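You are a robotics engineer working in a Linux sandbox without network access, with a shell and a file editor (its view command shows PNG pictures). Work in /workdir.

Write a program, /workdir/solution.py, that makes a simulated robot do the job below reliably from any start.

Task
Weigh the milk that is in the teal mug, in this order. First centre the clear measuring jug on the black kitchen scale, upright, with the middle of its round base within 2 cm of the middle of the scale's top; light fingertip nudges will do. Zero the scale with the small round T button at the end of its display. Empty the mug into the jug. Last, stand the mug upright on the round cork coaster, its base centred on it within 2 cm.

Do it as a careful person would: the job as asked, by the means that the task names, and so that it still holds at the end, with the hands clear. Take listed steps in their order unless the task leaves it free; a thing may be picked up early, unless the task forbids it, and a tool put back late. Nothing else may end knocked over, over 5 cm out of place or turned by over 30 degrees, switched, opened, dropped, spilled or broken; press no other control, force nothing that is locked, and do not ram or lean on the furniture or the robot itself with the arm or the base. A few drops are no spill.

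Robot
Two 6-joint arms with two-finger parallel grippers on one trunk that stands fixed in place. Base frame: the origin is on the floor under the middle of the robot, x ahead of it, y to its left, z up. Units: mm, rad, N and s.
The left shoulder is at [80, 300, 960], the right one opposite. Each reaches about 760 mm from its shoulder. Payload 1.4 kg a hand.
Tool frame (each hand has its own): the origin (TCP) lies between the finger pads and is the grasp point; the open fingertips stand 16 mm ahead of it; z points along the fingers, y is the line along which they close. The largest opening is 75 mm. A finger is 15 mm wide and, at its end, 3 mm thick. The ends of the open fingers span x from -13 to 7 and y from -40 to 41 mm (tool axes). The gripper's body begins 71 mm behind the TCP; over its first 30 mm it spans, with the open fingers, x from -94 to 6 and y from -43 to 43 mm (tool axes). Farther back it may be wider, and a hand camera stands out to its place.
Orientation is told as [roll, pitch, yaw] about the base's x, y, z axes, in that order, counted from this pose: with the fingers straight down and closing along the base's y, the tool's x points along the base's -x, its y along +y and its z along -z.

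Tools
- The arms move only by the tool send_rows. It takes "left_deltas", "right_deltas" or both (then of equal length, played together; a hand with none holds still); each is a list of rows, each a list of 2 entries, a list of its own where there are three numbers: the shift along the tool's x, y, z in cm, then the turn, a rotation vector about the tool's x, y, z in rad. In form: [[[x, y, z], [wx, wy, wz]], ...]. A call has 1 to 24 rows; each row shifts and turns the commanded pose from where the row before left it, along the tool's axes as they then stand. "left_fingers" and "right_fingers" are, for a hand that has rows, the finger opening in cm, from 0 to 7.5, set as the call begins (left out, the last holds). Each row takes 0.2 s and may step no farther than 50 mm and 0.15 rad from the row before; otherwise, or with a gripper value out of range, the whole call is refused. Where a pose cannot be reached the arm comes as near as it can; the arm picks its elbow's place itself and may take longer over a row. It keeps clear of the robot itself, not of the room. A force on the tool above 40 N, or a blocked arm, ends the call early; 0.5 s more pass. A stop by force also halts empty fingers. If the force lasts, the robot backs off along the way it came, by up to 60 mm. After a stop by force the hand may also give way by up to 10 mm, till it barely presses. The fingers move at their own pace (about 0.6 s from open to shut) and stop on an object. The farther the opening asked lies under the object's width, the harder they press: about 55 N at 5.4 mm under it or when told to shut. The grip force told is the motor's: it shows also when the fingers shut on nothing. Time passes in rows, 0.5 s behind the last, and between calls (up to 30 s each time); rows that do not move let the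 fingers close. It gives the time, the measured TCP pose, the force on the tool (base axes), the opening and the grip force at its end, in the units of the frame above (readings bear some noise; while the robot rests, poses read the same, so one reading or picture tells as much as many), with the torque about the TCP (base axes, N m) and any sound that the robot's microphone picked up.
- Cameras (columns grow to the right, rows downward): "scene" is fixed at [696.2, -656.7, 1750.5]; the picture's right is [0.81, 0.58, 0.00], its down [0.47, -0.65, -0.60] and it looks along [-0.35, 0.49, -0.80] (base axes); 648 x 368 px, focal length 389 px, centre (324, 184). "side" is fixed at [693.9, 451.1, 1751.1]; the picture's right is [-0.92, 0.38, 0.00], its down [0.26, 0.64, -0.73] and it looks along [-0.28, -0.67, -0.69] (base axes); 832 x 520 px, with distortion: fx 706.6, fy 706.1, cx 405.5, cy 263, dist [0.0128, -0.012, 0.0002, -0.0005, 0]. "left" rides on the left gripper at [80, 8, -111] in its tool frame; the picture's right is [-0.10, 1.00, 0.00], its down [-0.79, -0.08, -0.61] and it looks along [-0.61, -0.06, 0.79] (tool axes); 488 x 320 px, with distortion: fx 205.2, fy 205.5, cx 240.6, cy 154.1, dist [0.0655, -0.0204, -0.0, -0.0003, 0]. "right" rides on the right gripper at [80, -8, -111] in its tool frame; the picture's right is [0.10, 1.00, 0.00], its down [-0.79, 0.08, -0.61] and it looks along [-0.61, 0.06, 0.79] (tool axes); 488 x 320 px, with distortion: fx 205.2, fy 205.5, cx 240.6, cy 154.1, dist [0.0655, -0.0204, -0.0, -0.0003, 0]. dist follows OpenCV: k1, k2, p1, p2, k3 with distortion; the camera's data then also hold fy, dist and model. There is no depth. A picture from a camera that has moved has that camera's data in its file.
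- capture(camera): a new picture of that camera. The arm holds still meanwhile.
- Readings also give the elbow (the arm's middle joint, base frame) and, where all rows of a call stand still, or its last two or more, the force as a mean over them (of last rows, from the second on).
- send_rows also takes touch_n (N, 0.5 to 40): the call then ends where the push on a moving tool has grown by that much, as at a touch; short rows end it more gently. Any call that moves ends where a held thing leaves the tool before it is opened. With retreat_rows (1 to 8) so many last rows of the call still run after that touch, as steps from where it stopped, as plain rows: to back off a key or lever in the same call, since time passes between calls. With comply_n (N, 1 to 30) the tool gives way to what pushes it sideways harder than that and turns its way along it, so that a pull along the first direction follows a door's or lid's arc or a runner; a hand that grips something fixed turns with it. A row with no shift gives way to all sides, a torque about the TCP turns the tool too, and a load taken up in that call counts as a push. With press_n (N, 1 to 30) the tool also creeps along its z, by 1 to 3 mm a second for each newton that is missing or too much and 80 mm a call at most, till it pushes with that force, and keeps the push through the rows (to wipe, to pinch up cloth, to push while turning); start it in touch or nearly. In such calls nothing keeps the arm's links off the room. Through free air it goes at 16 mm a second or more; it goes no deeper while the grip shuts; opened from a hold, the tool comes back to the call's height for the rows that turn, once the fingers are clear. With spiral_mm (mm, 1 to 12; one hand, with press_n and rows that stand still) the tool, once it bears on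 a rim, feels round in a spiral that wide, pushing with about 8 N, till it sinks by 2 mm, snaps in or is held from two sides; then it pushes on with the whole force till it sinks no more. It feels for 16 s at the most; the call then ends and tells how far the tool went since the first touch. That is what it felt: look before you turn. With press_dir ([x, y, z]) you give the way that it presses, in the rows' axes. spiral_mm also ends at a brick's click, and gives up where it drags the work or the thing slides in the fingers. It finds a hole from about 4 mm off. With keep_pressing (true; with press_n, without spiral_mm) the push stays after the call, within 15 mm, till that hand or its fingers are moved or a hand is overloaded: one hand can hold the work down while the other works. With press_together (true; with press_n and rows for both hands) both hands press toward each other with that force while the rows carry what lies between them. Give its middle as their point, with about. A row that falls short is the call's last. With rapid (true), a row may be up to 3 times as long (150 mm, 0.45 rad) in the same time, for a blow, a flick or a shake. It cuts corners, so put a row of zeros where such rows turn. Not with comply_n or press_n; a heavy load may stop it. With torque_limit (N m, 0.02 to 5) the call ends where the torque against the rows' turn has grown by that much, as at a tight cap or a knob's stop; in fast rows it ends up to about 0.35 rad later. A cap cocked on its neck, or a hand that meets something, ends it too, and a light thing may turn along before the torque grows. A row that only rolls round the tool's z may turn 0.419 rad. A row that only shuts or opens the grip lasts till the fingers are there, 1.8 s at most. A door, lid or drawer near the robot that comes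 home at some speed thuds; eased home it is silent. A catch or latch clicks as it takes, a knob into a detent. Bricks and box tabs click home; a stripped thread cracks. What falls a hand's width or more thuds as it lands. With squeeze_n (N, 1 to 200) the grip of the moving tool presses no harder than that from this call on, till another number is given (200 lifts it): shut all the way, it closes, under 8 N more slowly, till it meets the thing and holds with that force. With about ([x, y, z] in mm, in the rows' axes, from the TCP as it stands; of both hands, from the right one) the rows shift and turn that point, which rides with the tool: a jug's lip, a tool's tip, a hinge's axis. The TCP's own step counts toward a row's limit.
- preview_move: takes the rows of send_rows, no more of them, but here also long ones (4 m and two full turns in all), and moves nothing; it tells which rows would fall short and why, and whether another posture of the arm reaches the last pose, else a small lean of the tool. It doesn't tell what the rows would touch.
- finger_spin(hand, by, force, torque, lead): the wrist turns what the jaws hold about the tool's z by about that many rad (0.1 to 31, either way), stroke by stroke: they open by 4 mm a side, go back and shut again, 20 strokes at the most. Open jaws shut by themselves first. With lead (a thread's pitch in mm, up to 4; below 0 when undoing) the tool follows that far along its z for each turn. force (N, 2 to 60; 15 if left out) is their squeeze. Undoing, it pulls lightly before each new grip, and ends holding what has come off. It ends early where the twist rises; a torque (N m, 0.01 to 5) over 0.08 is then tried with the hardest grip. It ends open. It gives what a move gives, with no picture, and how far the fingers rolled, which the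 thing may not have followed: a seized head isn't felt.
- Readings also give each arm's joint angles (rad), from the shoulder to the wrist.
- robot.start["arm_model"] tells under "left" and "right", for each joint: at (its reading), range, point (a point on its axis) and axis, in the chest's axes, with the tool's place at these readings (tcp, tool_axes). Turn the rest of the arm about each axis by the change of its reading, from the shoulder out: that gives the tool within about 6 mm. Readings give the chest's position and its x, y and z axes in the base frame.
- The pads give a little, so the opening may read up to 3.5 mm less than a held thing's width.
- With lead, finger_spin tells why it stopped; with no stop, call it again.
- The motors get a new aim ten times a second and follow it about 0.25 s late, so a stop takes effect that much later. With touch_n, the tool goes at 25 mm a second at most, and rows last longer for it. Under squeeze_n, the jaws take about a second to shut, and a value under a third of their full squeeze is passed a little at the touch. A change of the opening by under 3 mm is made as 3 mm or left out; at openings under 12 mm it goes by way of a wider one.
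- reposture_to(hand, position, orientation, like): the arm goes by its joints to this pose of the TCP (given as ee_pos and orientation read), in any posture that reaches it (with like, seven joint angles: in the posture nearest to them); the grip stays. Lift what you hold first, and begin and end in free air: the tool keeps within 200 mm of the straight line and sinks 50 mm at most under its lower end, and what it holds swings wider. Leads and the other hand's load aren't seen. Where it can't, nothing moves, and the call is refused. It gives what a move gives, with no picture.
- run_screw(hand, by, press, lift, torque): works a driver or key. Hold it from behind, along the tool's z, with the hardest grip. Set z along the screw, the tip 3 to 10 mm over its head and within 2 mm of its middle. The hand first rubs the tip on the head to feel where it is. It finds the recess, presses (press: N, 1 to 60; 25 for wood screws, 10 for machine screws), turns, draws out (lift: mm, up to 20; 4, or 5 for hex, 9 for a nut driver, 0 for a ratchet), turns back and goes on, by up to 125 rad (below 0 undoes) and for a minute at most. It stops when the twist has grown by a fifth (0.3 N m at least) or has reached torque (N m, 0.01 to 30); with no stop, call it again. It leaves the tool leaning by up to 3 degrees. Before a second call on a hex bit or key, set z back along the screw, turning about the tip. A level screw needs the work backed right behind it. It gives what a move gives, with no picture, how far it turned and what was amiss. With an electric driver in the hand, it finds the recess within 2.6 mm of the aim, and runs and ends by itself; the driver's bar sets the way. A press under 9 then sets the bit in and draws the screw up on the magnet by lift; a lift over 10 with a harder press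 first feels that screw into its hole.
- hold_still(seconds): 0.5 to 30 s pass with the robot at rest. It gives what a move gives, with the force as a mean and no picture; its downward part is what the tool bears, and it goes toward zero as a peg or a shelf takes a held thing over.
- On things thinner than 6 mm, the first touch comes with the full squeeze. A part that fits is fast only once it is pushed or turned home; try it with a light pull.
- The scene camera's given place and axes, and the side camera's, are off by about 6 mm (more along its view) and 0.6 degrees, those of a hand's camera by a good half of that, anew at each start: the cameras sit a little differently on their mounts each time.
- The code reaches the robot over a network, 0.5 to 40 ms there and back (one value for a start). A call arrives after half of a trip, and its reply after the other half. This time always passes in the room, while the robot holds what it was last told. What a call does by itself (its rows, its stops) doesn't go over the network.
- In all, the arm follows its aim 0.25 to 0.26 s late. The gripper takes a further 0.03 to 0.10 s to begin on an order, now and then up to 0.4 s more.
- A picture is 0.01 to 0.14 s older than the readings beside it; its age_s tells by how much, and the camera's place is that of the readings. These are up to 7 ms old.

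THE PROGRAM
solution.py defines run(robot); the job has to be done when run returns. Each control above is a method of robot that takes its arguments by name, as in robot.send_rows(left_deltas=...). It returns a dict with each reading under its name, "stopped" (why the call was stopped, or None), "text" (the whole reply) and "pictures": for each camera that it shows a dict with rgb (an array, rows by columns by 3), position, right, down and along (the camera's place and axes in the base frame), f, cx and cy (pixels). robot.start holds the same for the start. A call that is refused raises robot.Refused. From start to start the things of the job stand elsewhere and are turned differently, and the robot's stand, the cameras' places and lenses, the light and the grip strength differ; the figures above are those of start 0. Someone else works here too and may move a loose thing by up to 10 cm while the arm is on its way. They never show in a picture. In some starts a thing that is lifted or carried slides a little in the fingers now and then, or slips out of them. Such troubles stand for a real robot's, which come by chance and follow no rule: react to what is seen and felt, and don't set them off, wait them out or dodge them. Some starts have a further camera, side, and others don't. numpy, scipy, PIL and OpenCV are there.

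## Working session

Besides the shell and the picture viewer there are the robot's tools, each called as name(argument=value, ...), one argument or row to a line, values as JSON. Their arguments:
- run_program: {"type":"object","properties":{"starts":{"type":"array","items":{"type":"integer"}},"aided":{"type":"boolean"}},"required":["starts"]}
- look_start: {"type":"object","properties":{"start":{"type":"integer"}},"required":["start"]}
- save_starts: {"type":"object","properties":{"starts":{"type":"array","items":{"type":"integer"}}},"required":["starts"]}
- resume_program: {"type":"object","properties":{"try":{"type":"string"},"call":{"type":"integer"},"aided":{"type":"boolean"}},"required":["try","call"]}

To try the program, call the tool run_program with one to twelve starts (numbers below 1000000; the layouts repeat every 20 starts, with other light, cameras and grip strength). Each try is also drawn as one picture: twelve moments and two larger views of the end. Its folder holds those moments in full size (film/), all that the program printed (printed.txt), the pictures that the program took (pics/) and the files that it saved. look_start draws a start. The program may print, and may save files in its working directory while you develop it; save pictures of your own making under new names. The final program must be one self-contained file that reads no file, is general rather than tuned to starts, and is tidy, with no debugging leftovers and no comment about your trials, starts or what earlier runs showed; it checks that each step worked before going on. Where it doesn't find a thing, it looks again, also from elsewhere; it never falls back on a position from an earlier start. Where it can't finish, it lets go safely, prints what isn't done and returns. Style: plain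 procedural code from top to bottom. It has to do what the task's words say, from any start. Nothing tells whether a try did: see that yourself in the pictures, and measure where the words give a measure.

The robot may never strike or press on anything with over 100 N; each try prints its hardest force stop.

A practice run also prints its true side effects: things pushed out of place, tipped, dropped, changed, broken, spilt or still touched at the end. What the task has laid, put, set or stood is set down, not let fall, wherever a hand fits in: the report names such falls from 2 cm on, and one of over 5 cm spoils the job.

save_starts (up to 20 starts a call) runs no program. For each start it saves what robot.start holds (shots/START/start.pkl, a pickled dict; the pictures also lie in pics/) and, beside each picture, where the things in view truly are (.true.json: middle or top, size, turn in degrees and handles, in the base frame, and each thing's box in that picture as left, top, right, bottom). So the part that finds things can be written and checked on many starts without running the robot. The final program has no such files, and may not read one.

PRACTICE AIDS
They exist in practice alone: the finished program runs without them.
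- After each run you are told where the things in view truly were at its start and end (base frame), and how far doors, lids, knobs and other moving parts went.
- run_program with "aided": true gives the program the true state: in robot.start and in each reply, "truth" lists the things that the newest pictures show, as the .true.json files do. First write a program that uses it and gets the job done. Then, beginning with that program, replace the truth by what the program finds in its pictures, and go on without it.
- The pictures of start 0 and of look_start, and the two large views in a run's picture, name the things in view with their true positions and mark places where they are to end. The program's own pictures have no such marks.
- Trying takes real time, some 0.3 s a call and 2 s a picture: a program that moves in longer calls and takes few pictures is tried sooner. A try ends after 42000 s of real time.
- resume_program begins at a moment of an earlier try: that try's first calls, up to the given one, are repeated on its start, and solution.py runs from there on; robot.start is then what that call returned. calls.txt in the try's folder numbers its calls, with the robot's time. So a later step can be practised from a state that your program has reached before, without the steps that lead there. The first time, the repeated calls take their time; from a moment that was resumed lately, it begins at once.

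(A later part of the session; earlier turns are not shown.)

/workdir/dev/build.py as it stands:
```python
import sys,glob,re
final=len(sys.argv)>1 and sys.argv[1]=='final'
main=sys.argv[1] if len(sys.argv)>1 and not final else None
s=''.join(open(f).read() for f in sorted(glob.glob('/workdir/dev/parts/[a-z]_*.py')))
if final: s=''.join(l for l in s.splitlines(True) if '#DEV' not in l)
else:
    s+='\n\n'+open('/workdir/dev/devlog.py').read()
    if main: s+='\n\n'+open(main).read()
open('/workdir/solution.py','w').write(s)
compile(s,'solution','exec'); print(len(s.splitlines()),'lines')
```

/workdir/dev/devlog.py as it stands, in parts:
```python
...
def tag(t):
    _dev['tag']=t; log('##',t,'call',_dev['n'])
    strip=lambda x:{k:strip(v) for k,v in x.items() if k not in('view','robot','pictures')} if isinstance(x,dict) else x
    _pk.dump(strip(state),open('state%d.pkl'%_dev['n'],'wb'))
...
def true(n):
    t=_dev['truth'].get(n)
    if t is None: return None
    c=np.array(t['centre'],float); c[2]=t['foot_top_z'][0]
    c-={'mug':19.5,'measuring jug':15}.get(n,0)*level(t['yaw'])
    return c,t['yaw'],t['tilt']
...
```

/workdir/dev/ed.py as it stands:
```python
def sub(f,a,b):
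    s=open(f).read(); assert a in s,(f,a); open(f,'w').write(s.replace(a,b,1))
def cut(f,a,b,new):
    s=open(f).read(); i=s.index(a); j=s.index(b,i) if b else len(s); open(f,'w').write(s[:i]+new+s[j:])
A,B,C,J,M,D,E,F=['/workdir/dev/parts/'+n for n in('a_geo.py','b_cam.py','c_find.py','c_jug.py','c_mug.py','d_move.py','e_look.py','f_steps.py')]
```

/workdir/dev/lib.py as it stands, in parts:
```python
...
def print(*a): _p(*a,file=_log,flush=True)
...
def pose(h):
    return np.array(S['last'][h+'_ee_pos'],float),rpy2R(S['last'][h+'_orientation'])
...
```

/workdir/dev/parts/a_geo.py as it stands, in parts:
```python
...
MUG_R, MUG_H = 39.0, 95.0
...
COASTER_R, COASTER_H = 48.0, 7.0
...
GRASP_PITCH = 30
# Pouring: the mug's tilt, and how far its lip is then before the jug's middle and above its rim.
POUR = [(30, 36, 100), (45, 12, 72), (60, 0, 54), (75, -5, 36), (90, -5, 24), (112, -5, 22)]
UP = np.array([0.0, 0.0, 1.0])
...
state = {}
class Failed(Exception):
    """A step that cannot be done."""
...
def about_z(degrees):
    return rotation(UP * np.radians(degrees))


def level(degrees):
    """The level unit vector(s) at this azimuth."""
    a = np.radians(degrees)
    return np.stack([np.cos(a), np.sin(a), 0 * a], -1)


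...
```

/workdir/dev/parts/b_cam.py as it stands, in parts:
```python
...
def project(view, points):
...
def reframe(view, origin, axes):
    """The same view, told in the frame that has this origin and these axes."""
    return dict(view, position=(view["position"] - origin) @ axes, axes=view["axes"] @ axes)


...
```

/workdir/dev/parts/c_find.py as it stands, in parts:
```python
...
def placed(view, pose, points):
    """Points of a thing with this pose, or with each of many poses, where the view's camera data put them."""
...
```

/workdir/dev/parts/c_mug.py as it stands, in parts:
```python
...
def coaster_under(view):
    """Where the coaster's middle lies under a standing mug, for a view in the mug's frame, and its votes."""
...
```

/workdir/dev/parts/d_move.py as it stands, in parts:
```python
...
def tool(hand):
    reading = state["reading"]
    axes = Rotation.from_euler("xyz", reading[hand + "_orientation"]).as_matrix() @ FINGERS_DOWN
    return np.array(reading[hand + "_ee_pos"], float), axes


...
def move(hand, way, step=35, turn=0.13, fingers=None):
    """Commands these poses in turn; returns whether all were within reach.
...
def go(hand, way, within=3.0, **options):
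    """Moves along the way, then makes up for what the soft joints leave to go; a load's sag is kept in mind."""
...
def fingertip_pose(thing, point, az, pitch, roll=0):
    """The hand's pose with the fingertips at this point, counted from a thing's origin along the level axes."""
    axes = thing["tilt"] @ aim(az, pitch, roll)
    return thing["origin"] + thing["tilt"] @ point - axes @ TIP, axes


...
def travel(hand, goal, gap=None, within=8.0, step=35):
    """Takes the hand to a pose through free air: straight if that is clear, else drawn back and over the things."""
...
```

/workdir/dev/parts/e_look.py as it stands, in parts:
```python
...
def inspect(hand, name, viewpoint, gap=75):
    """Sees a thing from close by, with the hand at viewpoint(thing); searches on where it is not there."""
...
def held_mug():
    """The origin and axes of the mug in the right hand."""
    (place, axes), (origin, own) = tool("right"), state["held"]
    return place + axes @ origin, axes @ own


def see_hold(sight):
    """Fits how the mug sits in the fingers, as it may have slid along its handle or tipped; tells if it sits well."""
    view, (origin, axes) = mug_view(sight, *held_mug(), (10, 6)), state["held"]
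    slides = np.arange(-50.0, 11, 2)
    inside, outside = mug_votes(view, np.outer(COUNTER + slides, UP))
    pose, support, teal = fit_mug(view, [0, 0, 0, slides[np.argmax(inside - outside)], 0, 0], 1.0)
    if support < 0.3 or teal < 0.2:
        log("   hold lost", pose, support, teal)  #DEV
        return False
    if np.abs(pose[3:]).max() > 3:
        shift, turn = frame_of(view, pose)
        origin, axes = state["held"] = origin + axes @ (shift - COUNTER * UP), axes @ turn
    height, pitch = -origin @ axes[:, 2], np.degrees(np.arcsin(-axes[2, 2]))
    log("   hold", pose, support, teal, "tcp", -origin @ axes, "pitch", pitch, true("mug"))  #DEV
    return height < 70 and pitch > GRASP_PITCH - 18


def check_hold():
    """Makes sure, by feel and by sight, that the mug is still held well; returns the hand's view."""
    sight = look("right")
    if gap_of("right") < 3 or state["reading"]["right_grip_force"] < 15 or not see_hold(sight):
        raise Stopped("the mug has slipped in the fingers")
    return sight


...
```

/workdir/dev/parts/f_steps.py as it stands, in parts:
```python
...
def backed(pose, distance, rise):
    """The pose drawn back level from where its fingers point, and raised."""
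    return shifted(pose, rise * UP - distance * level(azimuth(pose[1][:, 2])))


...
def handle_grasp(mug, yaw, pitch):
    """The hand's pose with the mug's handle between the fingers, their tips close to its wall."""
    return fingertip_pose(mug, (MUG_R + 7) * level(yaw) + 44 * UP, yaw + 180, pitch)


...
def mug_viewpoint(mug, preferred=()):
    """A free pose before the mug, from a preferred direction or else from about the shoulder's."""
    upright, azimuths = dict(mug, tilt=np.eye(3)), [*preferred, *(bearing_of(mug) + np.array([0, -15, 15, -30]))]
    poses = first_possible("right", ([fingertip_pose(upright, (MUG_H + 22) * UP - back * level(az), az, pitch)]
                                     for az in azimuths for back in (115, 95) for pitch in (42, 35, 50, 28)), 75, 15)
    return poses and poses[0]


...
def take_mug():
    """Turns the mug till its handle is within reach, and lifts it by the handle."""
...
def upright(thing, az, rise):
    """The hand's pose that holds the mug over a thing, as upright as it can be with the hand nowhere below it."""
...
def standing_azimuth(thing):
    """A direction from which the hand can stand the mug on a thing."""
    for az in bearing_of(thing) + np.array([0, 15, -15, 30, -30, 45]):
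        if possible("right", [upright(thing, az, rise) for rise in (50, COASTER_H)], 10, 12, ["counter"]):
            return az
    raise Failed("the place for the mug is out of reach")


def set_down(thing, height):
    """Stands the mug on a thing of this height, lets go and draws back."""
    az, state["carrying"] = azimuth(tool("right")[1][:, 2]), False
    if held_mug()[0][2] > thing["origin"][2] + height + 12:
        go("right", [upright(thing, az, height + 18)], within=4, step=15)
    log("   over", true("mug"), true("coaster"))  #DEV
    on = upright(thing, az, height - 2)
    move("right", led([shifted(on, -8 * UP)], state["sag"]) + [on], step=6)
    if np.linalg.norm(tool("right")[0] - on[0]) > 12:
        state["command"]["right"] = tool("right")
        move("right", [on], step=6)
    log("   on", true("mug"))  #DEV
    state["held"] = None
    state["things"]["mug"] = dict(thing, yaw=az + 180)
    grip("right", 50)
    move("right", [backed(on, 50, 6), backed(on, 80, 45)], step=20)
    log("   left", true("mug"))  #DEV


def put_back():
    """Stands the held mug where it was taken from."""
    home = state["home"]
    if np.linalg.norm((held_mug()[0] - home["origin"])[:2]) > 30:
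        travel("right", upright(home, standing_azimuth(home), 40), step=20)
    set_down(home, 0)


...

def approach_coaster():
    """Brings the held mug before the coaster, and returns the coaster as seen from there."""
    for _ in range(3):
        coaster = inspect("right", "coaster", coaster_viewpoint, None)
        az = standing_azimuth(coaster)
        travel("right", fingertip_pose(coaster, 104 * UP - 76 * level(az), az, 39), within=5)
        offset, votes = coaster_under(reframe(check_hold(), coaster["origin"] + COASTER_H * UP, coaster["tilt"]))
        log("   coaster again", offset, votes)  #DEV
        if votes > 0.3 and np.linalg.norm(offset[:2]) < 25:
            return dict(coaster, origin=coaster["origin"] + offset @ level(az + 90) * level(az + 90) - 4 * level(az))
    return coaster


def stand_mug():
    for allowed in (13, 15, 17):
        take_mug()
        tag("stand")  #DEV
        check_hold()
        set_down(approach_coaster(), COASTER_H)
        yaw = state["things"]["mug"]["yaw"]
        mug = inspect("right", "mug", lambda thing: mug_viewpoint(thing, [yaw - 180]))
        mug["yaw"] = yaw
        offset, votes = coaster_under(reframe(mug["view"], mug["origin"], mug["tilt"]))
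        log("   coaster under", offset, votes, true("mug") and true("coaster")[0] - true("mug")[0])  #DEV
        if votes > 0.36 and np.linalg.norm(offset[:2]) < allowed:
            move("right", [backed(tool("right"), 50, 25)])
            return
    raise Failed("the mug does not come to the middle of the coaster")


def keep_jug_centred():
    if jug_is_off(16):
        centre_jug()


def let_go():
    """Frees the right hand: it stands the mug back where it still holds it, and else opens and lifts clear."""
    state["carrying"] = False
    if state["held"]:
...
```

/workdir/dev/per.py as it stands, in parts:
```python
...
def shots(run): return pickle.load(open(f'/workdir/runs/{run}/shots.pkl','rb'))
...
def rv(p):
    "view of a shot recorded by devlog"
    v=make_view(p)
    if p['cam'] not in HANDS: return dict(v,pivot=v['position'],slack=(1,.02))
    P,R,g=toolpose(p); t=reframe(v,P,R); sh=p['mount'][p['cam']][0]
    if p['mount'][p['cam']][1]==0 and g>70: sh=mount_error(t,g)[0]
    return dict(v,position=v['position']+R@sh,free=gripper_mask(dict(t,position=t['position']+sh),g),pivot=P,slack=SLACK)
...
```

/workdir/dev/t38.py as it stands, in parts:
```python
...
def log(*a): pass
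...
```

View /tmp/a.png

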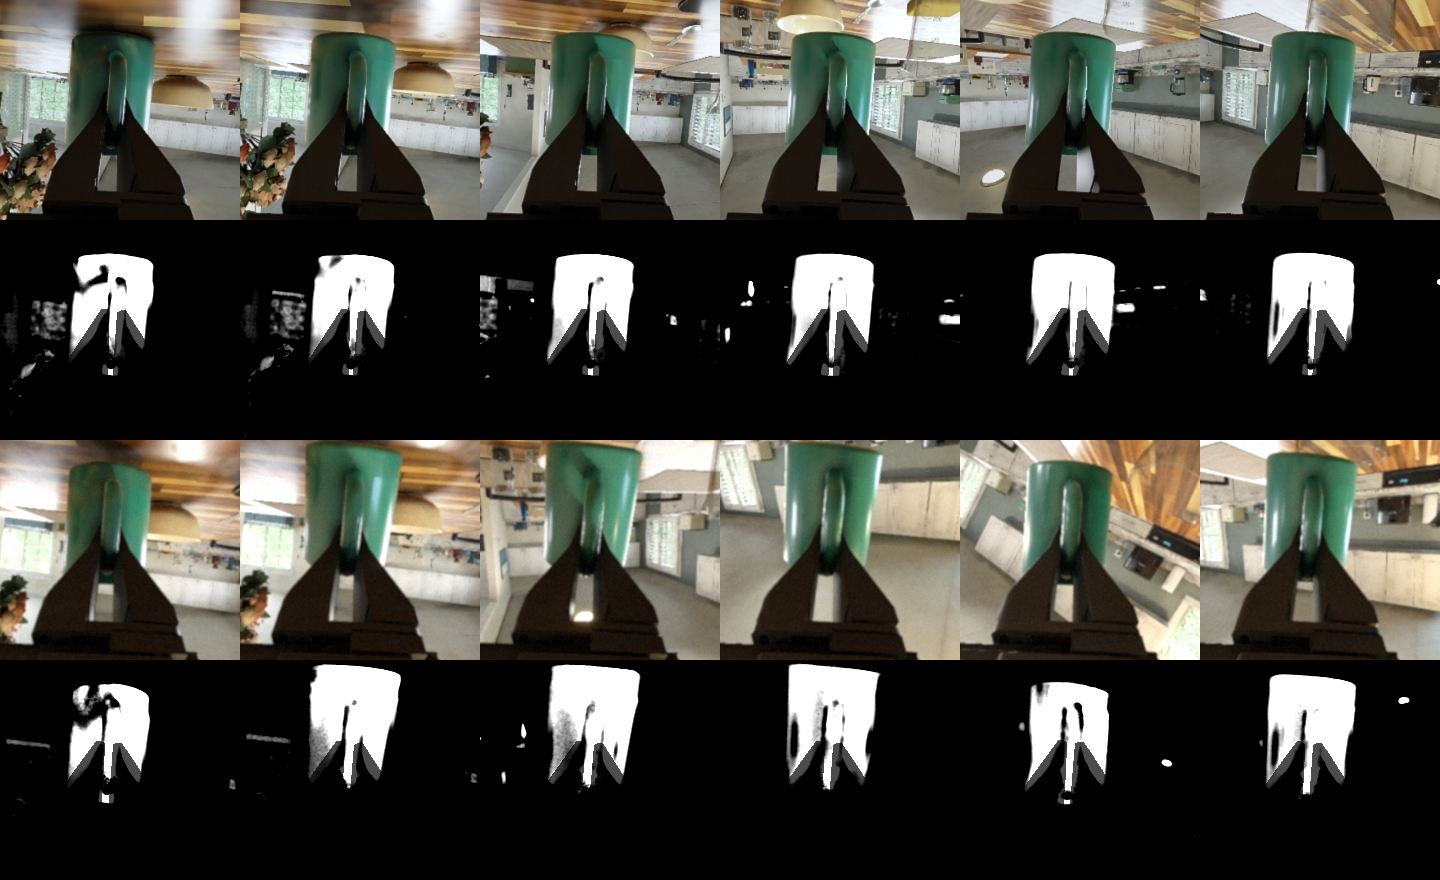

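```bash
cd /workdir/dev; cat > /tmp/e.py <<'E'
from ed import *
sub(E,'''    if np.abs(pose[3:]).max() > 3:
        shift''','''    foot = project(view, placed(view, [pose, 0 * pose], MUG_R * level(0)))
    if np.linalg.norm(foot[0] - foot[1]) > 3.5:
        shift''')
sub(E,'''pitch, true("mug"))  #DEV
    return height < 70 and pitch > GRASP_PITCH - 18''','''pitch, "foot", foot[0] - foot[1], true("mug"))  #DEV
    return height < 72 and pitch > GRASP_PITCH - (20 if state["emptied"] else 10)''')
E
PYTHONPATH=. python /tmp/e.py; cat > t62.py <<'E'
from per import *
import per,sys,re
for run in sys.argv[1:]:
    sts=sorted((int(re.findall(r'state(\d+)',f)[0]),f) for f in glob.glob(f'/workdir/runs/{run}/state*.pkl'))
    out=[];fresh=True
    for i,p in enumerate(shots(run)):
        if p['cam']!='right': continue
        if not(3<p['read']['right_finger_gap']<15 and p['read']['right_grip_force']>40): fresh=True; continue
        if fresh:
            g=handle_grasp(dict(origin=np.zeros(3),tilt=np.eye(3)),0,GRASP_PITCH); state.update(held=((-g[0])@g[1],g[1].T),emptied=False,reading={}); fresh=False; out.append('\n  ')
        state['reading'].update(p['read']); old=state['held']; L=[]
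        per.log=lambda *a:L.append(a); per.true=lambda n:None
        ok=see_hold(rv(p))
        a=L[0]
        if state['held'] is not old: out.append('%d:%s p%.0f f%s%s'%(i,a[5].round(),a[7],a[9].round(),'' if ok else ' ALARM'))
        else: out.append('%.0f%s'%(np.linalg.norm(a[9]) if len(a)>9 else -1,'' if ok else '!'))
    print(run,' '.join(out))
E
OMP_NUM_THREADS=1 python t62.py 017_start42 017_start54 017_start50 017_start56 017_start57 017_start58 015_start51 015_start45 015_start47
```

```text
017_start42 
   25:[59.  1. 60.] p31 f[-1. -5.] 1 0 2 29:[61. -3. 61.] p17 f[  2. -15.] ALARM 31:[60. -3. 66.] p21 f[ 0. -4.] 1 33:[58. -1. 62.] p18 f[3. 3.] ALARM 3! 1! 2! 2! 2! 2! 3! 
   2 3 3 3 50:[59. -1. 58.] p29 f[ 0. -4.] 1 1 2 1 1 1 1 2 1 1 3 72:[61. -1. 59.] p21 f[-1. -9.] 73:[56. -0. 57.] p17 f[ 4. -0.] ALARM 3! 3! 
   81:[58. -0. 61.] p29 f[ 2. -8.] 82:[58. -0. 55.] p28 f[-1.  8.] 3 3 3
017_start54 
   1 3 3 3 3 1 3 38:[62.  0. 59.] p36 f[-3.  2.] 1 2 1 2 1 2 1 3 3 3 58:[62.  1. 61.] p35 f[ 3. -3.] 2 3 3
017_start50 
   1 1 0 2 1 0 1 2 2 2 0 1 1 1 1 0 2 1 1
017_start56 
   25:[57. -2. 51.] p27 f[-2.  3.] 26:[56. -1. 55.] p30 f[-0. -4.] 1 1 1 1 1 1 0 1 1 1 0 1 1 1 2 0 1 54:[57.  1. 55.] p25 f[ 5. -3.] 2 2 2 
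   63:[55. -1. 59.] p30 f[-0. -7.] 0 1 0 1 1 1 1 1 1 1 2 1 1 1
017_start57 
   2 2 1 2 3 3 2 3 3 3 3 3 3 3 2 3 2 3 53:[59.  2. 58.] p28 f[ 3. -5.] 2 2 2
017_start58 
   1 3 3 2 2 2 2 1 3 2 3 2 3 2 3 2 2 61:[55. -1. 58.] p30 f[ 0. -4.] 2 2 2
015_start51 
   1 1 31:[57.  1. 58.] p20 f[  3. -11.] ALARM 2! 3! 
   39:[60.  1. 52.] p33 f[1. 9.] 0 1 1
015_start45 
   24:[54.  0. 58.] p23 f[  1. -10.] 0 1 1 1 
   2 1 2 2
015_start47 
   22:[57.  1. 57.] p28 f[ 2. -5.] 2 1 1 1
```

```bash
cd /workdir/dev; cat > /tmp/e.py <<'E'
from ed import *
sub(E,'''    if np.linalg.norm(foot[0] - foot[1]) > 3.5:''','''    if abs(foot[0, 1] - foot[1, 1]) > 4:''')
sub(E,'(20 if state["emptied"] else 10)','(20 if state["emptied"] else 11)')
E
PYTHONPATH=. python /tmp/e.py; for r in ../runs/017_*; do echo == $r; sed -n '/## stand/,$p' $r/log.txt | grep "see coaster\|again\|over (\|on (\|under\|left (" | sed 's/array//g; s/  */ /g; s/[()]//g' | cut -c1-120; done
```

```text
== ../runs/017_start42
 see coaster [ 478.6 -479.1 -0. 5.3 -3.2 -4.1] 0.36 -true [10.3 -8.6 16.7]
 coaster again [-3. -6. -1.] 0.39
 over [ 486.8, -483.9, 936. ], 156.0, 4 [ 478., -478., 920.], -180.0, 0
 on [ 492.8, -485.9, 926. ], 156.0, 1
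 left [ 491.8, -484.9, 927. ], 156.0, 0
 coaster under [-15. 7.5 -1. ] 0.56 [-13.8 6.9 -7. ]
== ../runs/017_start50
 see coaster [ 523. -316.1 0. -1.6 -1.4 0.6] 0.63 -true [-1.6 -2.5 -0.2]
 coaster again [-3. 0. -1.] 0.59
 over [ 516.5, -316.7, 945. ], 178.0, 1 [ 523., -317., 920.], 133.0, 0
 on [ 518.5, -318. , 927. ], 177.0, 1
 left [ 517.5, -319. , 927. ], 177.0, 0
 coaster under [ 4.5 1.5 -1. ] 0.42 [ 5.5 2. -7. ]
== ../runs/017_start54
 see coaster [ 492.7 -453.7 -0. 6.7 0.3 -4.7] 0.46 -true [ 5. 0.1 10.2]
 coaster again [ 9. -7.5 -1. ] 0.5
 over [ 495.8, -451. , 932. ], 165.0, 3 [ 499., -453., 920.], -128.0, 0
 on [ 502.7, -455.4, 927. ], 164.0, 0
 left [ 502.7, -455.4, 927. ], 164.0, 0
 coaster under [-4.5 1.5 -1. ] 0.53 [-3.7 2.4 -7. ]
== ../runs/017_start56
 see coaster [ 540.7 -431.8 0.1 0.7 0.3 -2.9] 0.5 -true [9.8 2.9 4.1]
 coaster again [ 4.5 -10.5 -1. ] 0.36
 over [ 541.8, -438. , 926. ], 165.0, 5 [ 538., -434., 920.], -46.0, 0
 on [ 551.8, -441. , 927. ], 165.0, 2
 left [ 550.8, -441. , 927. ], 165.0, 0
 coaster under [-12. 6. -1.] 0.61 [-12.8 7. -7. ]
 see coaster [ 542.3 -428.3 0. 5.6 1. -2.3] 0.62 -true [8.9 8.1 6.2]
 coaster again [ 16.5 -19.5 -1. ] 0.38
 see coaster [ 541.6 -427.2 -0. 5.7 0.8 -2. ] 0.62 -true [7.6 8.7 6.4]
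 coaster again [ 13.5 -13.5 -1. ] 0.43
 over [ 537.8, -432. , 925. ], 165.0, 5 [ 539., -434., 920.], -47.0, 0
 on [ 545.8, -434. , 927. ], 165.0, 0
 left [ 545.8, -435. , 927. ], 165.0, 0
 coaster under [-6. 1.5 -1. ] 0.6 [-6.8 1. -7. ]
== ../runs/017_start57
 see coaster [ 582.8 -492.3 0. 1.1 -2.3 -0.3] 0.59 -true [ 3.5 -1.7 6.9]
 coaster again [-4.5 -1.5 -1. ] 0.72
 over [ 579.1, -497.3, 945. ], 158.0, 3 [ 580., -496., 920.], -68.0, 0
 on [ 579.1, -498.3, 926. ], 158.0, 2
 left [ 577.1, -497.3, 927. ], 158.0, 0
 coaster under [ 3. 1.5 -1. ] 0.53 [ 2.9 1.3 -7. ]
== ../runs/017_start58
 see coaster [ 475.2 -452.3 -0. -2.2 -0.5 -0.9] 0.57 -true [ 0.5 0.6 -0. ]
 coaster again [ 4.5 -1.5 -1. ] 0.59
 over [ 466.2, -451. , 941. ], 159.0, 1 [ 477., -454., 920.], -67.0, 0
 on [ 470.3, -451.7, 927. ], 160.0, 0
 left [ 470.3, -450.7, 927. ], 160.0, 0
 coaster under [-1.5 -1.5 -1. ] 0.4 [ 6.7 -3.3 -7. ]
```

```bash
cd /workdir/dev; cat > /tmp/e.py <<'E'
from ed import *
sub(A,'POUR = [(30, 36, 100), (45, 12, 72), (60, 0, 54), (75, -5, 36), (90, -5, 24), (112, -5, 22)]','POUR = [(30, 36, 100), (45, 12, 76), (60, 0, 59), (75, -5, 42), (90, -5, 30), (112, -5, 28)]')
cut(F,'def approach_coaster','def keep_jug_centred','''def approach_coaster():
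    """Brings the held mug before the coaster, and returns the place to stand it on.

    From there a coaster that looks farther off than expected tells of a hand that hangs lower than it reads.
    """
    for _ in range(3):
        coaster = inspect("right", "coaster", coaster_viewpoint, None)
        az, top = standing_azimuth(coaster), coaster["origin"] + COASTER_H * UP
        travel("right", fingertip_pose(coaster, 104 * UP - 76 * level(az), az, 39), within=5)
        offset, votes = coaster_under(reframe(check_hold(), top, coaster["tilt"]))
        log("   coaster again", offset, votes)  #DEV
        if votes > 0.3 and np.linalg.norm(offset[:2]) < 25:
            farther, aside, _ = offset @ about_z(az)
            return dict(coaster, origin=top + about_z(az) @ [-4, aside, np.clip(farther, 0, 12)])
    return dict(coaster, origin=top)


def stand_mug():
    """Stands the mug on the coaster, and moves it by what it is then seen to be off."""
    shift = None
    for allowed in (14, 15, 16, 17):
        take_mug()
        tag("stand")  #DEV
        check_hold()
        set_down(approach_coaster() if shift is None else dict(state["home"], origin=state["home"]["origin"] + shift))
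        yaw = state["things"]["mug"]["yaw"]
        mug = inspect("right", "mug", lambda thing: mug_viewpoint(thing, [yaw - 180]))
        mug["yaw"] = yaw
        offset, votes = coaster_under(reframe(mug["view"], mug["origin"], mug["tilt"]))
        log("   coaster under", offset, votes, true("mug") and true("coaster")[0] - true("mug")[0])  #DEV
        shift = offset * [1, 1, 0] if votes > 0.34 else None
        if shift is not None and np.linalg.norm(shift) < allowed:
            move("right", [backed(tool("right"), 50, 25)])
            return
    raise Failed("the mug does not come to the middle of the coaster")


''')
sub(F,'''def set_down(thing, height):
    """Stands the mug on a thing of this height, lets go and draws back."""''','''def set_down(place):
    """Stands the mug on this place, lets go and draws back."""''')
sub(F,'''    if held_mug()[0][2] > thing["origin"][2] + height + 12:
        go("right", [upright(thing, az, height + 18)], within=4, step=15)''','''    if np.linalg.norm(held_mug()[0] - place["origin"]) > 12:
        go("right", [upright(place, az, 18)], within=4, step=15)''')
sub(F,'on = upright(thing, az, height - 2)','on = upright(place, az, -2)')
sub(F,'dict(thing, yaw=az + 180)','dict(place, yaw=az + 180)')
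sub(F,'set_down(home, 0)','set_down(home)')
E
PYTHONPATH=. python /tmp/e.py; python build.py; cat t38.py; OMP_NUM_THREADS=1 timeout 550 python t38.py 2>&1 | tail -24
```

```text
1435 lines
from per import *
import time
def log(*a): pass
I=np.eye(3)
for s in range(20):
    d,T=start(s); state.update(arm={h:arm_model(d,h) for h in HANDS},sag=np.array([-8,0,17.,0,-29,0]),held=None,things={}); t=time.time()
    sc=np.r_[T['kitchen scale']['centre'][:2],920]; m=np.r_[np.array(T['mug']['centre'][:2])-[0,19.5],920]; co=np.r_[T['coaster']['centre'][:2],920]
    th=state['things']; th['scale']=dict(origin=sc,tilt=I,yaw=0); th['jug']=dict(origin=sc+18*UP,tilt=I,yaw=90); mug=th['mug']=dict(origin=m,tilt=I,yaw=90)
    L=scale_viewpoint('left',th['scale']); R=scale_viewpoint('right',th['scale']); th['left hand']=dict(origin=(L[0]-75*L[1][:,2])*[1,1,0]+920*UP)
    pit=lambda P: P and int(round(np.degrees(np.arcsin(-P[1][2,2])))); o=[s,pit(L),pit(R),int(clearance('right',[R],75))]
    b=azimuth(m-state['arm']['right']['point'][0]); o+=['view',pit(mug_viewpoint(mug))]
    for _ in range(5):
        g=handle_grasp(mug,mug['yaw'],GRASP_PITCH)
        if possible("right", [backed(g, 70, 25), g, shifted(g, 60 * UP)], 50, 12, ["mug","mug handle", "counter"]): o+=['grasp',mug['yaw']]; break
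        try: p=plan_turn(mug); o.append(tuple(map(int,p))); o.append(pit(mug_viewpoint(mug,(p[0],)))); mug['yaw']+=p[3]-np.sign(p[3])*4
        except Failed: o.append('NO TURN'); break
    state['held']=(m-g[0])@g[1],g[1].T@axes_of(mug); del th['mug']
    try: az,lip=plan_pour(th['jug']['origin']); w=pour_way(th['jug']['origin'],az,lip); o+=['pour',az,lip,round(joint_room('right',led(w,1.3*state['sag'])),2),int(clearance('right',w,10))]
    except Failed: o.append('NO POUR')
    state['sag']*=.6; b=azimuth(co-state['arm']['right']['point'][0])
    C=dict(origin=co,tilt=I); v=coaster_viewpoint(C); az=standing_azimuth(C); w=fingertip_pose(C, 104 * UP - 76 * level(az), az, 39); o+=['stand',v and round((v[0]-co)@level(b+90)),pit(v),int(clearance('right',[v],10)),round(az-b),int(clearance('right',[w],10)),round(joint_room('right',led([w],state['sag'])),2)]
    print(*o)
0 48 60 79 view 42 (-40, -1, 28, 60) 42 grasp 146.0 pour 60 90 0.17 16 stand 105 50 59 0 47 0.96
1 48 60 79 view 42 (-40, 1, 42, 80) 42 grasp 166.0 pour 60 90 0.17 16 stand 105 50 59 0 47 1.04
2 48 60 79 view 42 (-40, -1, 42, 80) 42 grasp 166.0 pour 60 90 0.17 16 stand 105 50 59 0 47 1.04
3 48 60 79 view 42 (-40, 1, 42, 80) 42 grasp 166.0 pour 50 90 0.14 16 stand 105 50 59 0 47 1.01
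4 48 60 79 view 42 (-40, -1, 28, 70) 42 grasp 156.0 pour 60 90 0.17 16 stand 105 50 59 0 47 1.01
5 48 60 79 view 42 (-40, 1, 42, 70) 42 grasp 156.0 pour 50 90 0.18 16 stand 105 50 59 0 47 0.86
6 48 60 79 view 42 (-40, -1, 28, 70) 42 grasp 156.0 pour 40 105 0.24 14 stand 105 50 59 0 47 1.04
7 48 60 79 view 42 (-40, 1, 42, 80) 42 grasp 166.0 pour 50 90 0.12 16 stand 105 44 66 0 47 0.93
8 48 60 79 view 42 (-40, -1, 35, 80) 42 grasp 166.0 pour 70 90 0.22 16 stand 105 50 59 0 47 0.99
9 48 60 79 view 42 (-40, 1, 42, 80) 42 grasp 166.0 pour 60 90 0.17 16 stand 105 50 59 0 47 1.1
10 48 60 79 view 42 (-40, -1, 28, 40) 42 (-40, -1, 28, 40) 42 grasp 162.0 pour 40 105 0.24 14 stand 105 50 59 0 47 1.06
11 48 60 79 view 42 (-40, -1, 28, 80) 42 grasp 166.0 pour 60 90 0.17 16 stand 105 50 27 0 47 1.03
12 48 60 79 view 42 (-40, 1, 42, 80) 42 grasp 166.0 pour 60 90 0.17 16 stand 105 50 59 0 47 1.09
13 48 60 79 view 42 (-40, -1, 28, 70) 42 grasp 156.0 pour 60 90 0.17 16 stand 105 50 59 0 47 1.09
14 48 60 79 view 42 (-40, -1, 28, 80) 42 grasp 166.0 pour 60 90 0.17 16 stand 105 50 59 0 47 1.07
15 48 60 79 view 42 (-40, 1, 42, 70) 42 grasp 156.0 pour 50 90 0.18 16 stand 105 50 59 0 47 0.87
16 48 60 79 view 42 (-40, 1, 42, 80) 42 grasp 166.0 pour 70 90 0.22 16 stand 105 50 59 0 47 1.14
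17 48 60 79 view 42 (-40, -1, 35, 80) 42 grasp 166.0 pour 60 90 0.17 16 stand 105 50 59 0 47 1.14
18 48 60 79 view 42 (-40, 1, 42, 80) 42 grasp 166.0 pour 60 90 0.2 16 stand 105 50 59 0 47 1.01
19 48 60 79 view 42 (-40, 1, 42, 80) 42 grasp 166.0 pour 60 90 0.17 16 stand 105 50 59 0 47 1.15
```

run_program(
  starts=[60,63,68,75,79,66,73,62],
  aided=true,
)

```text
start 60: the program ran to its end; ended at 162 s after 147 calls; force stops 0; side effects: none; picture: runs/018_start60/film.png
truly, at the start (base frame, mm): measuring jug middle [538.0, -80.0, 1010.0], turned 90.0 degrees; kitchen scale middle [500.0, -50.0, 929.0], turned -90.0 degrees; kitchen scale tare button middle [414.0, -105.0, 939.0], slid to -0.0 (shut 0.0, open 2.0); mug middle [671.0, -333.0, 968.0], turned 90.0 degrees; coaster middle [455.0, -448.0, 923.0], turned -10.0 degrees; jerky pouch middle [465.0, -705.0, 1020.0], turned -180.0 degrees; mints pouch middle [450.0, -750.0, 1017.0], turned -180.0 degrees; wooden catch-all bowl middle [465.0, -750.0, 970.0], turned 90.0 degrees; baking cabinet drawer middle [582.0, 385.0, 774.0], slid to 0.0 (shut 0.0, open 385.0); trail mix pouch middle [485.0, -795.0, 1035.0], turned -180.0 degrees; linen cabinet top drawer middle [582.0, -460.0, 774.0], slid to 0.0 (shut 0.0, open 385.0); sponge middle [660.0, 60.0, 934.0]
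truly, at the end (base frame, mm): measuring jug middle [500.0, -37.0, 1010.0], turned 100.0 degrees; kitchen scale middle [500.0, -50.0, 929.0], turned -90.0 degrees; kitchen scale tare button middle [414.0, -105.0, 939.0], slid to -0.0 (shut 0.0, open 2.0); mug middle [435.0, -445.0, 975.0], turned 161.0 degrees; coaster middle [454.0, -448.0, 923.0], turned -9.0 degrees; jerky pouch middle [465.0, -705.0, 1020.0], turned -180.0 degrees; sponge middle [660.0, 60.0, 934.0]; mints pouch middle [450.0, -750.0, 1017.0], turned -180.0 degrees; wooden catch-all bowl middle [465.0, -750.0, 970.0], turned 90.0 degrees; linen cabinet top drawer middle [582.0, -460.0, 774.0], slid to 0.0 (shut 0.0, open 385.0)
truly, parts that move: kitchen scale tare button slides from 0 (shut) to 2 (open) mm: -0 at the start, -0 to 0.5 on the way, -0 at the end; baking cabinet drawer slides from 0 (shut) to 385 (open) mm: 0 at the start, 0 to 0 on the way, 0 at the end; linen cabinet top drawer slides from 0 (shut) to 385 (open) mm: 0 at the start, 0 to 0 on the way, 0 at the end

start 63: the program ran to its end; ended at 148 s after 137 calls; force stops 0; side effects: none; picture: runs/018_start63/film.png
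truly, at the start (base frame, mm): measuring jug middle [588.0, -130.0, 1010.0], turned 90.0 degrees; kitchen scale middle [550.0, -100.0, 929.0], turned -90.0 degrees; kitchen scale tare button middle [464.0, -155.0, 939.0], slid to -0.0 (shut 0.0, open 2.0); mug middle [533.0, -301.0, 968.0], turned 90.0 degrees; coaster middle [434.0, -539.0, 923.0], turned -17.0 degrees; baking cabinet drawer middle [632.0, 335.0, 774.0], slid to 0.0 (shut 0.0, open 385.0); linen cabinet top drawer middle [632.0, -510.0, 774.0], slid to 0.0 (shut 0.0, open 385.0)
truly, at the end (base frame, mm): measuring jug middle [548.0, -83.0, 1010.0], turned 96.0 degrees; kitchen scale middle [550.0, -100.0, 929.0], turned -90.0 degrees; kitchen scale tare button middle [464.0, -155.0, 939.0], slid to -0.0 (shut 0.0, open 2.0); mug middle [409.0, -522.0, 974.0], turned 143.0 degrees; coaster middle [434.0, -539.0, 923.0], turned -17.0 degrees; sponge middle [710.0, 10.0, 934.0]; jerky pouch middle [515.0, -755.0, 1020.0], turned -180.0 degrees; mints pouch middle [500.0, -800.0, 1017.0], turned -180.0 degrees; wooden catch-all bowl middle [515.0, -800.0, 970.0], turned 90.0 degrees
truly, parts that move: kitchen scale tare button slides from 0 (shut) to 2 (open) mm: -0 at the start, -0 to 1.3 on the way, -0 at the end; baking cabinet drawer slides from 0 (shut) to 385 (open) mm: 0 at the start, 0 to 0 on the way, 0 at the end; linen cabinet top drawer slides from 0 (shut) to 385 (open) mm: 0 at the start, 0 to 0 on the way, 0 at the end

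start 68: the program ran to its end; ended at 145 s after 133 calls; force stops 0; side effects: none; picture: runs/018_start68/film.png
truly, at the start (base frame, mm): measuring jug middle [538.0, -30.0, 1010.0], turned 90.0 degrees; kitchen scale middle [500.0, 0.0, 929.0], turned -90.0 degrees; kitchen scale tare button middle [414.0, -55.0, 939.0], slid to -0.0 (shut 0.0, open 2.0); mug middle [598.0, -197.0, 968.0], turned 90.0 degrees; coaster middle [483.0, -403.0, 923.0], turned 96.0 degrees; jerky pouch middle [465.0, -655.0, 1020.0], turned -180.0 degrees; mints pouch middle [450.0, -700.0, 1017.0], turned -180.0 degrees; wooden catch-all bowl middle [465.0, -700.0, 970.0], turned 90.0 degrees; trail mix pouch middle [485.0, -745.0, 1035.0], turned -180.0 degrees; baking cabinet drawer middle [582.0, 435.0, 774.0], slid to 0.0 (shut 0.0, open 385.0); sponge middle [660.0, 110.0, 934.0]; linen cabinet top drawer middle [582.0, -410.0, 774.0], slid to 0.0 (shut 0.0, open 385.0)
truly, at the end (base frame, mm): measuring jug middle [497.0, 16.0, 1010.0], turned 101.0 degrees; kitchen scale middle [500.0, 0.0, 929.0], turned -90.0 degrees; kitchen scale tare button middle [414.0, -55.0, 939.0], slid to -0.0 (shut 0.0, open 2.0); mug middle [450.0, -395.0, 974.0], turned 167.0 degrees; coaster middle [483.0, -403.0, 923.0], turned 96.0 degrees; jerky pouch middle [465.0, -655.0, 1020.0], turned -180.0 degrees; sponge middle [660.0, 110.0, 934.0]; mints pouch middle [450.0, -700.0, 1017.0], turned -180.0 degrees; wooden catch-all bowl middle [465.0, -700.0, 970.0], turned 90.0 degrees; trail mix pouch middle [485.0, -745.0, 1035.0], turned -180.0 degrees; spoon middle [771.0, 10.0, 923.0], turned 98.0 degrees
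truly, parts that move: kitchen scale tare button slides from 0 (shut) to 2 (open) mm: -0 at the start, -0 to 0.2 on the way, -0 at the end; baking cabinet drawer slides from 0 (shut) to 385 (open) mm: 0 at the start, 0 to 0 on the way, 0 at the end; linen cabinet top drawer slides from 0 (shut) to 385 (open) mm: 0 at the start, 0 to 0 on the way, 0 at the end

start 75: the program ran to its end; ended at 168 s after 145 calls; force stops 0; side effects: none; picture: runs/018_start75/film.png
truly, at the start (base frame, mm): measuring jug middle [538.0, -180.0, 1010.0], turned 90.0 degrees; kitchen scale middle [500.0, -150.0, 929.0], turned -90.0 degrees; kitchen scale tare button middle [414.0, -205.0, 939.0], slid to -0.0 (shut 0.0, open 2.0); mug middle [540.0, -464.0, 968.0], turned 90.0 degrees; coaster middle [396.0, -468.0, 923.0], turned -121.0 degrees; baking cabinet drawer middle [582.0, 285.0, 774.0], slid to 0.0 (shut 0.0, open 385.0); jerky pouch middle [465.0, -805.0, 1020.0], turned -180.0 degrees; mints pouch middle [450.0, -850.0, 1017.0], turned -180.0 degrees; linen cabinet top drawer middle [582.0, -560.0, 774.0], slid to 0.0 (shut 0.0, open 385.0)
truly, at the end (base frame, mm): measuring jug middle [497.0, -136.0, 1010.0], turned 102.0 degrees; kitchen scale middle [500.0, -150.0, 929.0], turned -90.0 degrees; kitchen scale tare button middle [414.0, -205.0, 939.0], slid to -0.0 (shut 0.0, open 2.0); mug middle [371.0, -458.0, 974.0], turned 154.0 degrees; coaster middle [396.0, -468.0, 923.0], turned -121.0 degrees; sponge middle [660.0, -40.0, 934.0]
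truly, parts that move: kitchen scale tare button slides from 0 (shut) to 2 (open) mm: -0 at the start, -0 to 0.9 on the way, -0 at the end; baking cabinet drawer slides from 0 (shut) to 385 (open) mm: 0 at the start, 0 to 0 on the way, 0 at the end; linen cabinet top drawer slides from 0 (shut) to 385 (open) mm: 0 at the start, 0 to 0 on the way, 0 at the end

start 79: the program ran to its end; ended at 148 s after 136 calls; force stops 0; side effects: none; picture: runs/018_start79/film.png
truly, at the start (base frame, mm): measuring jug middle [538.0, -80.0, 1010.0], turned 90.0 degrees; kitchen scale middle [500.0, -50.0, 929.0], turned -90.0 degrees; kitchen scale tare button middle [414.0, -105.0, 939.0], slid to -0.0 (shut 0.0, open 2.0); mug middle [532.0, -267.0, 968.0], turned 90.0 degrees; coaster middle [550.0, -430.0, 923.0], turned -93.0 degrees; jerky pouch middle [465.0, -705.0, 1020.0], turned -180.0 degrees; mints pouch middle [450.0, -750.0, 1017.0], turned -180.0 degrees; wooden catch-all bowl middle [465.0, -750.0, 970.0], turned 90.0 degrees; baking cabinet drawer middle [582.0, 385.0, 774.0], slid to 0.0 (shut 0.0, open 385.0); trail mix pouch middle [485.0, -795.0, 1035.0], turned -180.0 degrees; linen cabinet top drawer middle [582.0, -460.0, 774.0], slid to 0.0 (shut 0.0, open 385.0); sponge middle [660.0, 60.0, 934.0]
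truly, at the end (base frame, mm): measuring jug middle [495.0, -34.0, 1010.0], turned 103.0 degrees; kitchen scale middle [500.0, -50.0, 929.0], turned -90.0 degrees; kitchen scale tare button middle [414.0, -105.0, 939.0], slid to -0.0 (shut 0.0, open 2.0); mug middle [528.0, -422.0, 975.0], turned 163.0 degrees; coaster middle [550.0, -430.0, 923.0], turned -93.0 degrees; jerky pouch middle [465.0, -705.0, 1020.0], turned -180.0 degrees; sponge middle [660.0, 60.0, 934.0]; linen cabinet top drawer middle [582.0, -460.0, 774.0], slid to 0.0 (shut 0.0, open 385.0); mints pouch middle [450.0, -750.0, 1017.0], turned -180.0 degrees; wooden catch-all bowl middle [465.0, -750.0, 970.0], turned 90.0 degrees; trail mix pouch middle [485.0, -795.0, 1035.0], turned -180.0 degrees; bowl middle [750.0, -180.0, 951.0], turned 90.0 degrees
truly, parts that move: kitchen scale tare button slides from 0 (shut) to 2 (open) mm: -0 at the start, -0 to 0.8 on the way, -0 at the end; baking cabinet drawer slides from 0 (shut) to 385 (open) mm: 0 at the start, 0 to 0 on the way, 0 at the end; linen cabinet top drawer slides from 0 (shut) to 385 (open) mm: 0 at the start, 0 to 0 on the way, 0 at the end

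start 66: the program ran to its end; ended at 301 s after 318 calls; force stops 0; side effects: none; picture: runs/018_start66/film.png
truly, at the start (base frame, mm): measuring jug middle [688.0, -30.0, 1010.0], turned 90.0 degrees; kitchen scale middle [650.0, 0.0, 929.0], turned -90.0 degrees; kitchen scale tare button middle [564.0, -55.0, 939.0], slid to -0.0 (shut 0.0, open 2.0); mug middle [630.0, -314.0, 968.0], turned 90.0 degrees; coaster middle [509.0, -360.0, 923.0], turned 5.0 degrees; baking cabinet drawer middle [732.0, 435.0, 774.0], slid to 0.0 (shut 0.0, open 385.0)
truly, at the end (base frame, mm): measuring jug middle [654.0, 16.0, 1010.0], turned 74.0 degrees; kitchen scale middle [650.0, 0.0, 929.0], turned -90.0 degrees; kitchen scale tare button middle [564.0, -55.0, 939.0], slid to -0.0 (shut 0.0, open 2.0); mug middle [472.0, -357.0, 975.0], turned 177.0 degrees; coaster middle [509.0, -360.0, 923.0], turned 6.0 degrees; sponge middle [810.0, 110.0, 934.0]
truly, parts that move: kitchen scale tare button slides from 0 (shut) to 2 (open) mm: -0 at the start, -0 to 1.5 on the way, -0 at the end; baking cabinet drawer slides from 0 (shut) to 385 (open) mm: 0 at the start, 0 to 0 on the way, 0 at the end; linen cabinet top drawer slides from 0 (shut) to 385 (open) mm: 0 at the start, 0 to 0 on the way, 0 at the end
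Trying again: the mug has slipped in the fingers.
Not done: stand the mug on the coaster; check that the jug is still centred (the mug does not come to the middle of the coaster).

start 73: the program ran to its end; ended at 155 s after 142 calls; force stops 0; side effects: none; picture: runs/018_start73/film.png
truly, at the start (base frame, mm): measuring jug middle [538.0, -80.0, 1010.0], turned 90.0 degrees; kitchen scale middle [500.0, -50.0, 929.0], turned -90.0 degrees; kitchen scale tare button middle [414.0, -105.0, 939.0], slid to -0.0 (shut 0.0, open 2.0); mug middle [655.0, -327.0, 968.0], turned 90.0 degrees; coaster middle [516.0, -420.0, 923.0], turned -158.0 degrees; jerky pouch middle [465.0, -705.0, 1020.0], turned -180.0 degrees; mints pouch middle [450.0, -750.0, 1017.0], turned -180.0 degrees; wooden catch-all bowl middle [465.0, -750.0, 970.0], turned 90.0 degrees; baking cabinet drawer middle [582.0, 385.0, 774.0], slid to 0.0 (shut 0.0, open 385.0); trail mix pouch middle [485.0, -795.0, 1035.0], turned -180.0 degrees; linen cabinet top drawer middle [582.0, -460.0, 774.0], slid to 0.0 (shut 0.0, open 385.0); sponge middle [660.0, 60.0, 934.0]
truly, at the end (base frame, mm): measuring jug middle [499.0, -32.0, 1010.0], turned 101.0 degrees; kitchen scale middle [500.0, -50.0, 929.0], turned -90.0 degrees; kitchen scale tare button middle [414.0, -105.0, 939.0], slid to -0.0 (shut 0.0, open 2.0); mug middle [507.0, -421.0, 975.0], turned 165.0 degrees; coaster middle [516.0, -420.0, 923.0], turned -158.0 degrees; jerky pouch middle [465.0, -705.0, 1020.0], turned -180.0 degrees; sponge middle [660.0, 60.0, 934.0]; mints pouch middle [450.0, -750.0, 1017.0], turned -180.0 degrees; linen cabinet top drawer middle [582.0, -460.0, 774.0],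 slid to 0.0 (shut 0.0, open 385.0); wooden catch-all bowl middle [465.0, -750.0, 970.0], turned 90.0 degrees; trail mix pouch middle [485.0, -795.0, 1035.0], turned -180.0 degrees
truly, parts that move: kitchen scale tare button slides from 0 (shut) to 2 (open) mm: -0 at the start, -0 to 0.7 on the way, -0 at the end; baking cabinet drawer slides from 0 (shut) to 385 (open) mm: 0 at the start, 0 to 0 on the way, 0 at the end; linen cabinet top drawer slides from 0 (shut) to 385 (open) mm: 0 at the start, 0 to 0 on the way, 0 at the end

start 62: the program ran to its end; ended at 687 s after 670 calls; force stops 0; side effects: none; picture: runs/018_start62/film.png
truly, at the start (base frame, mm): measuring jug middle [538.0, -80.0, 1010.0], turned 90.0 degrees; kitchen scale middle [500.0, -50.0, 929.0], turned -90.0 degrees; kitchen scale tare button middle [414.0, -105.0, 939.0], slid to -0.0 (shut 0.0, open 2.0); mug middle [573.0, -248.0, 968.0], turned 90.0 degrees; coaster middle [478.0, -478.0, 923.0], turned -180.0 degrees; jerky pouch middle [465.0, -705.0, 1020.0], turned -180.0 degrees; mints pouch middle [450.0, -750.0, 1017.0], turned -180.0 degrees; wooden catch-all bowl middle [465.0, -750.0, 970.0], turned 90.0 degrees; baking cabinet drawer middle [582.0, 385.0, 774.0], slid to 0.0 (shut 0.0, open 385.0); trail mix pouch middle [485.0, -795.0, 1035.0], turned -180.0 degrees; linen cabinet top drawer middle [582.0, -460.0, 774.0], slid to 0.0 (shut 0.0, open 385.0); sponge middle [660.0, 60.0, 934.0]
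truly, at the end (base frame, mm): measuring jug middle [507.0, -36.0, 1010.0], turned 61.0 degrees; kitchen scale middle [500.0, -50.0, 929.0], turned -90.0 degrees; kitchen scale tare button middle [414.0, -105.0, 939.0], slid to -0.0 (shut 0.0, open 2.0); mug middle [458.0, -470.0, 975.0], turned 157.0 degrees; coaster middle [480.0, -477.0, 923.0], turned 180.0 degrees; jerky pouch middle [465.0, -705.0, 1020.0], turned -180.0 degrees; sponge middle [660.0, 60.0, 934.0]; mints pouch middle [450.0, -750.0, 1017.0], turned -180.0 degrees; wooden catch-all bowl middle [465.0, -750.0, 970.0], turned 90.0 degrees; linen cabinet top drawer middle [582.0, -460.0, 774.0], slid to 0.0 (shut 0.0, open 385.0); trail mix pouch middle [485.0, -795.0, 1035.0], turned -180.0 degrees; spoon middle [771.0, -40.0, 923.0], turned 98.0 degrees
truly, parts that move: kitchen scale tare button slides from 0 (shut) to 2 (open) mm: -0 at the start, -0 to -0 on the way, -0 at the end; baking cabinet drawer slides from 0 (shut) to 385 (open) mm: 0 at the start, 0 to 0 on the way, 0 at the end; linen cabinet top drawer slides from 0 (shut) to 385 (open) mm: 0 at the start, 0 to 0 on the way, 0 at the end
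Trying again: the right arm was stopped: stopped in row 6 (right hand): the arm was blocked; the commanded pose is now the measured one.
Trying again: the right arm was stopped: stopped in row 6 (right hand): the arm was blocked; the commanded pose is now the measured one.
Trying again: the right arm was stopped: stopped in row 6 (right hand): the arm was blocked; the commanded pose is now the measured one.
Trying again: the right arm was stopped: stopped in row 5 (right hand): the held thing left the tool; the commanded pose is now the measured one.
```

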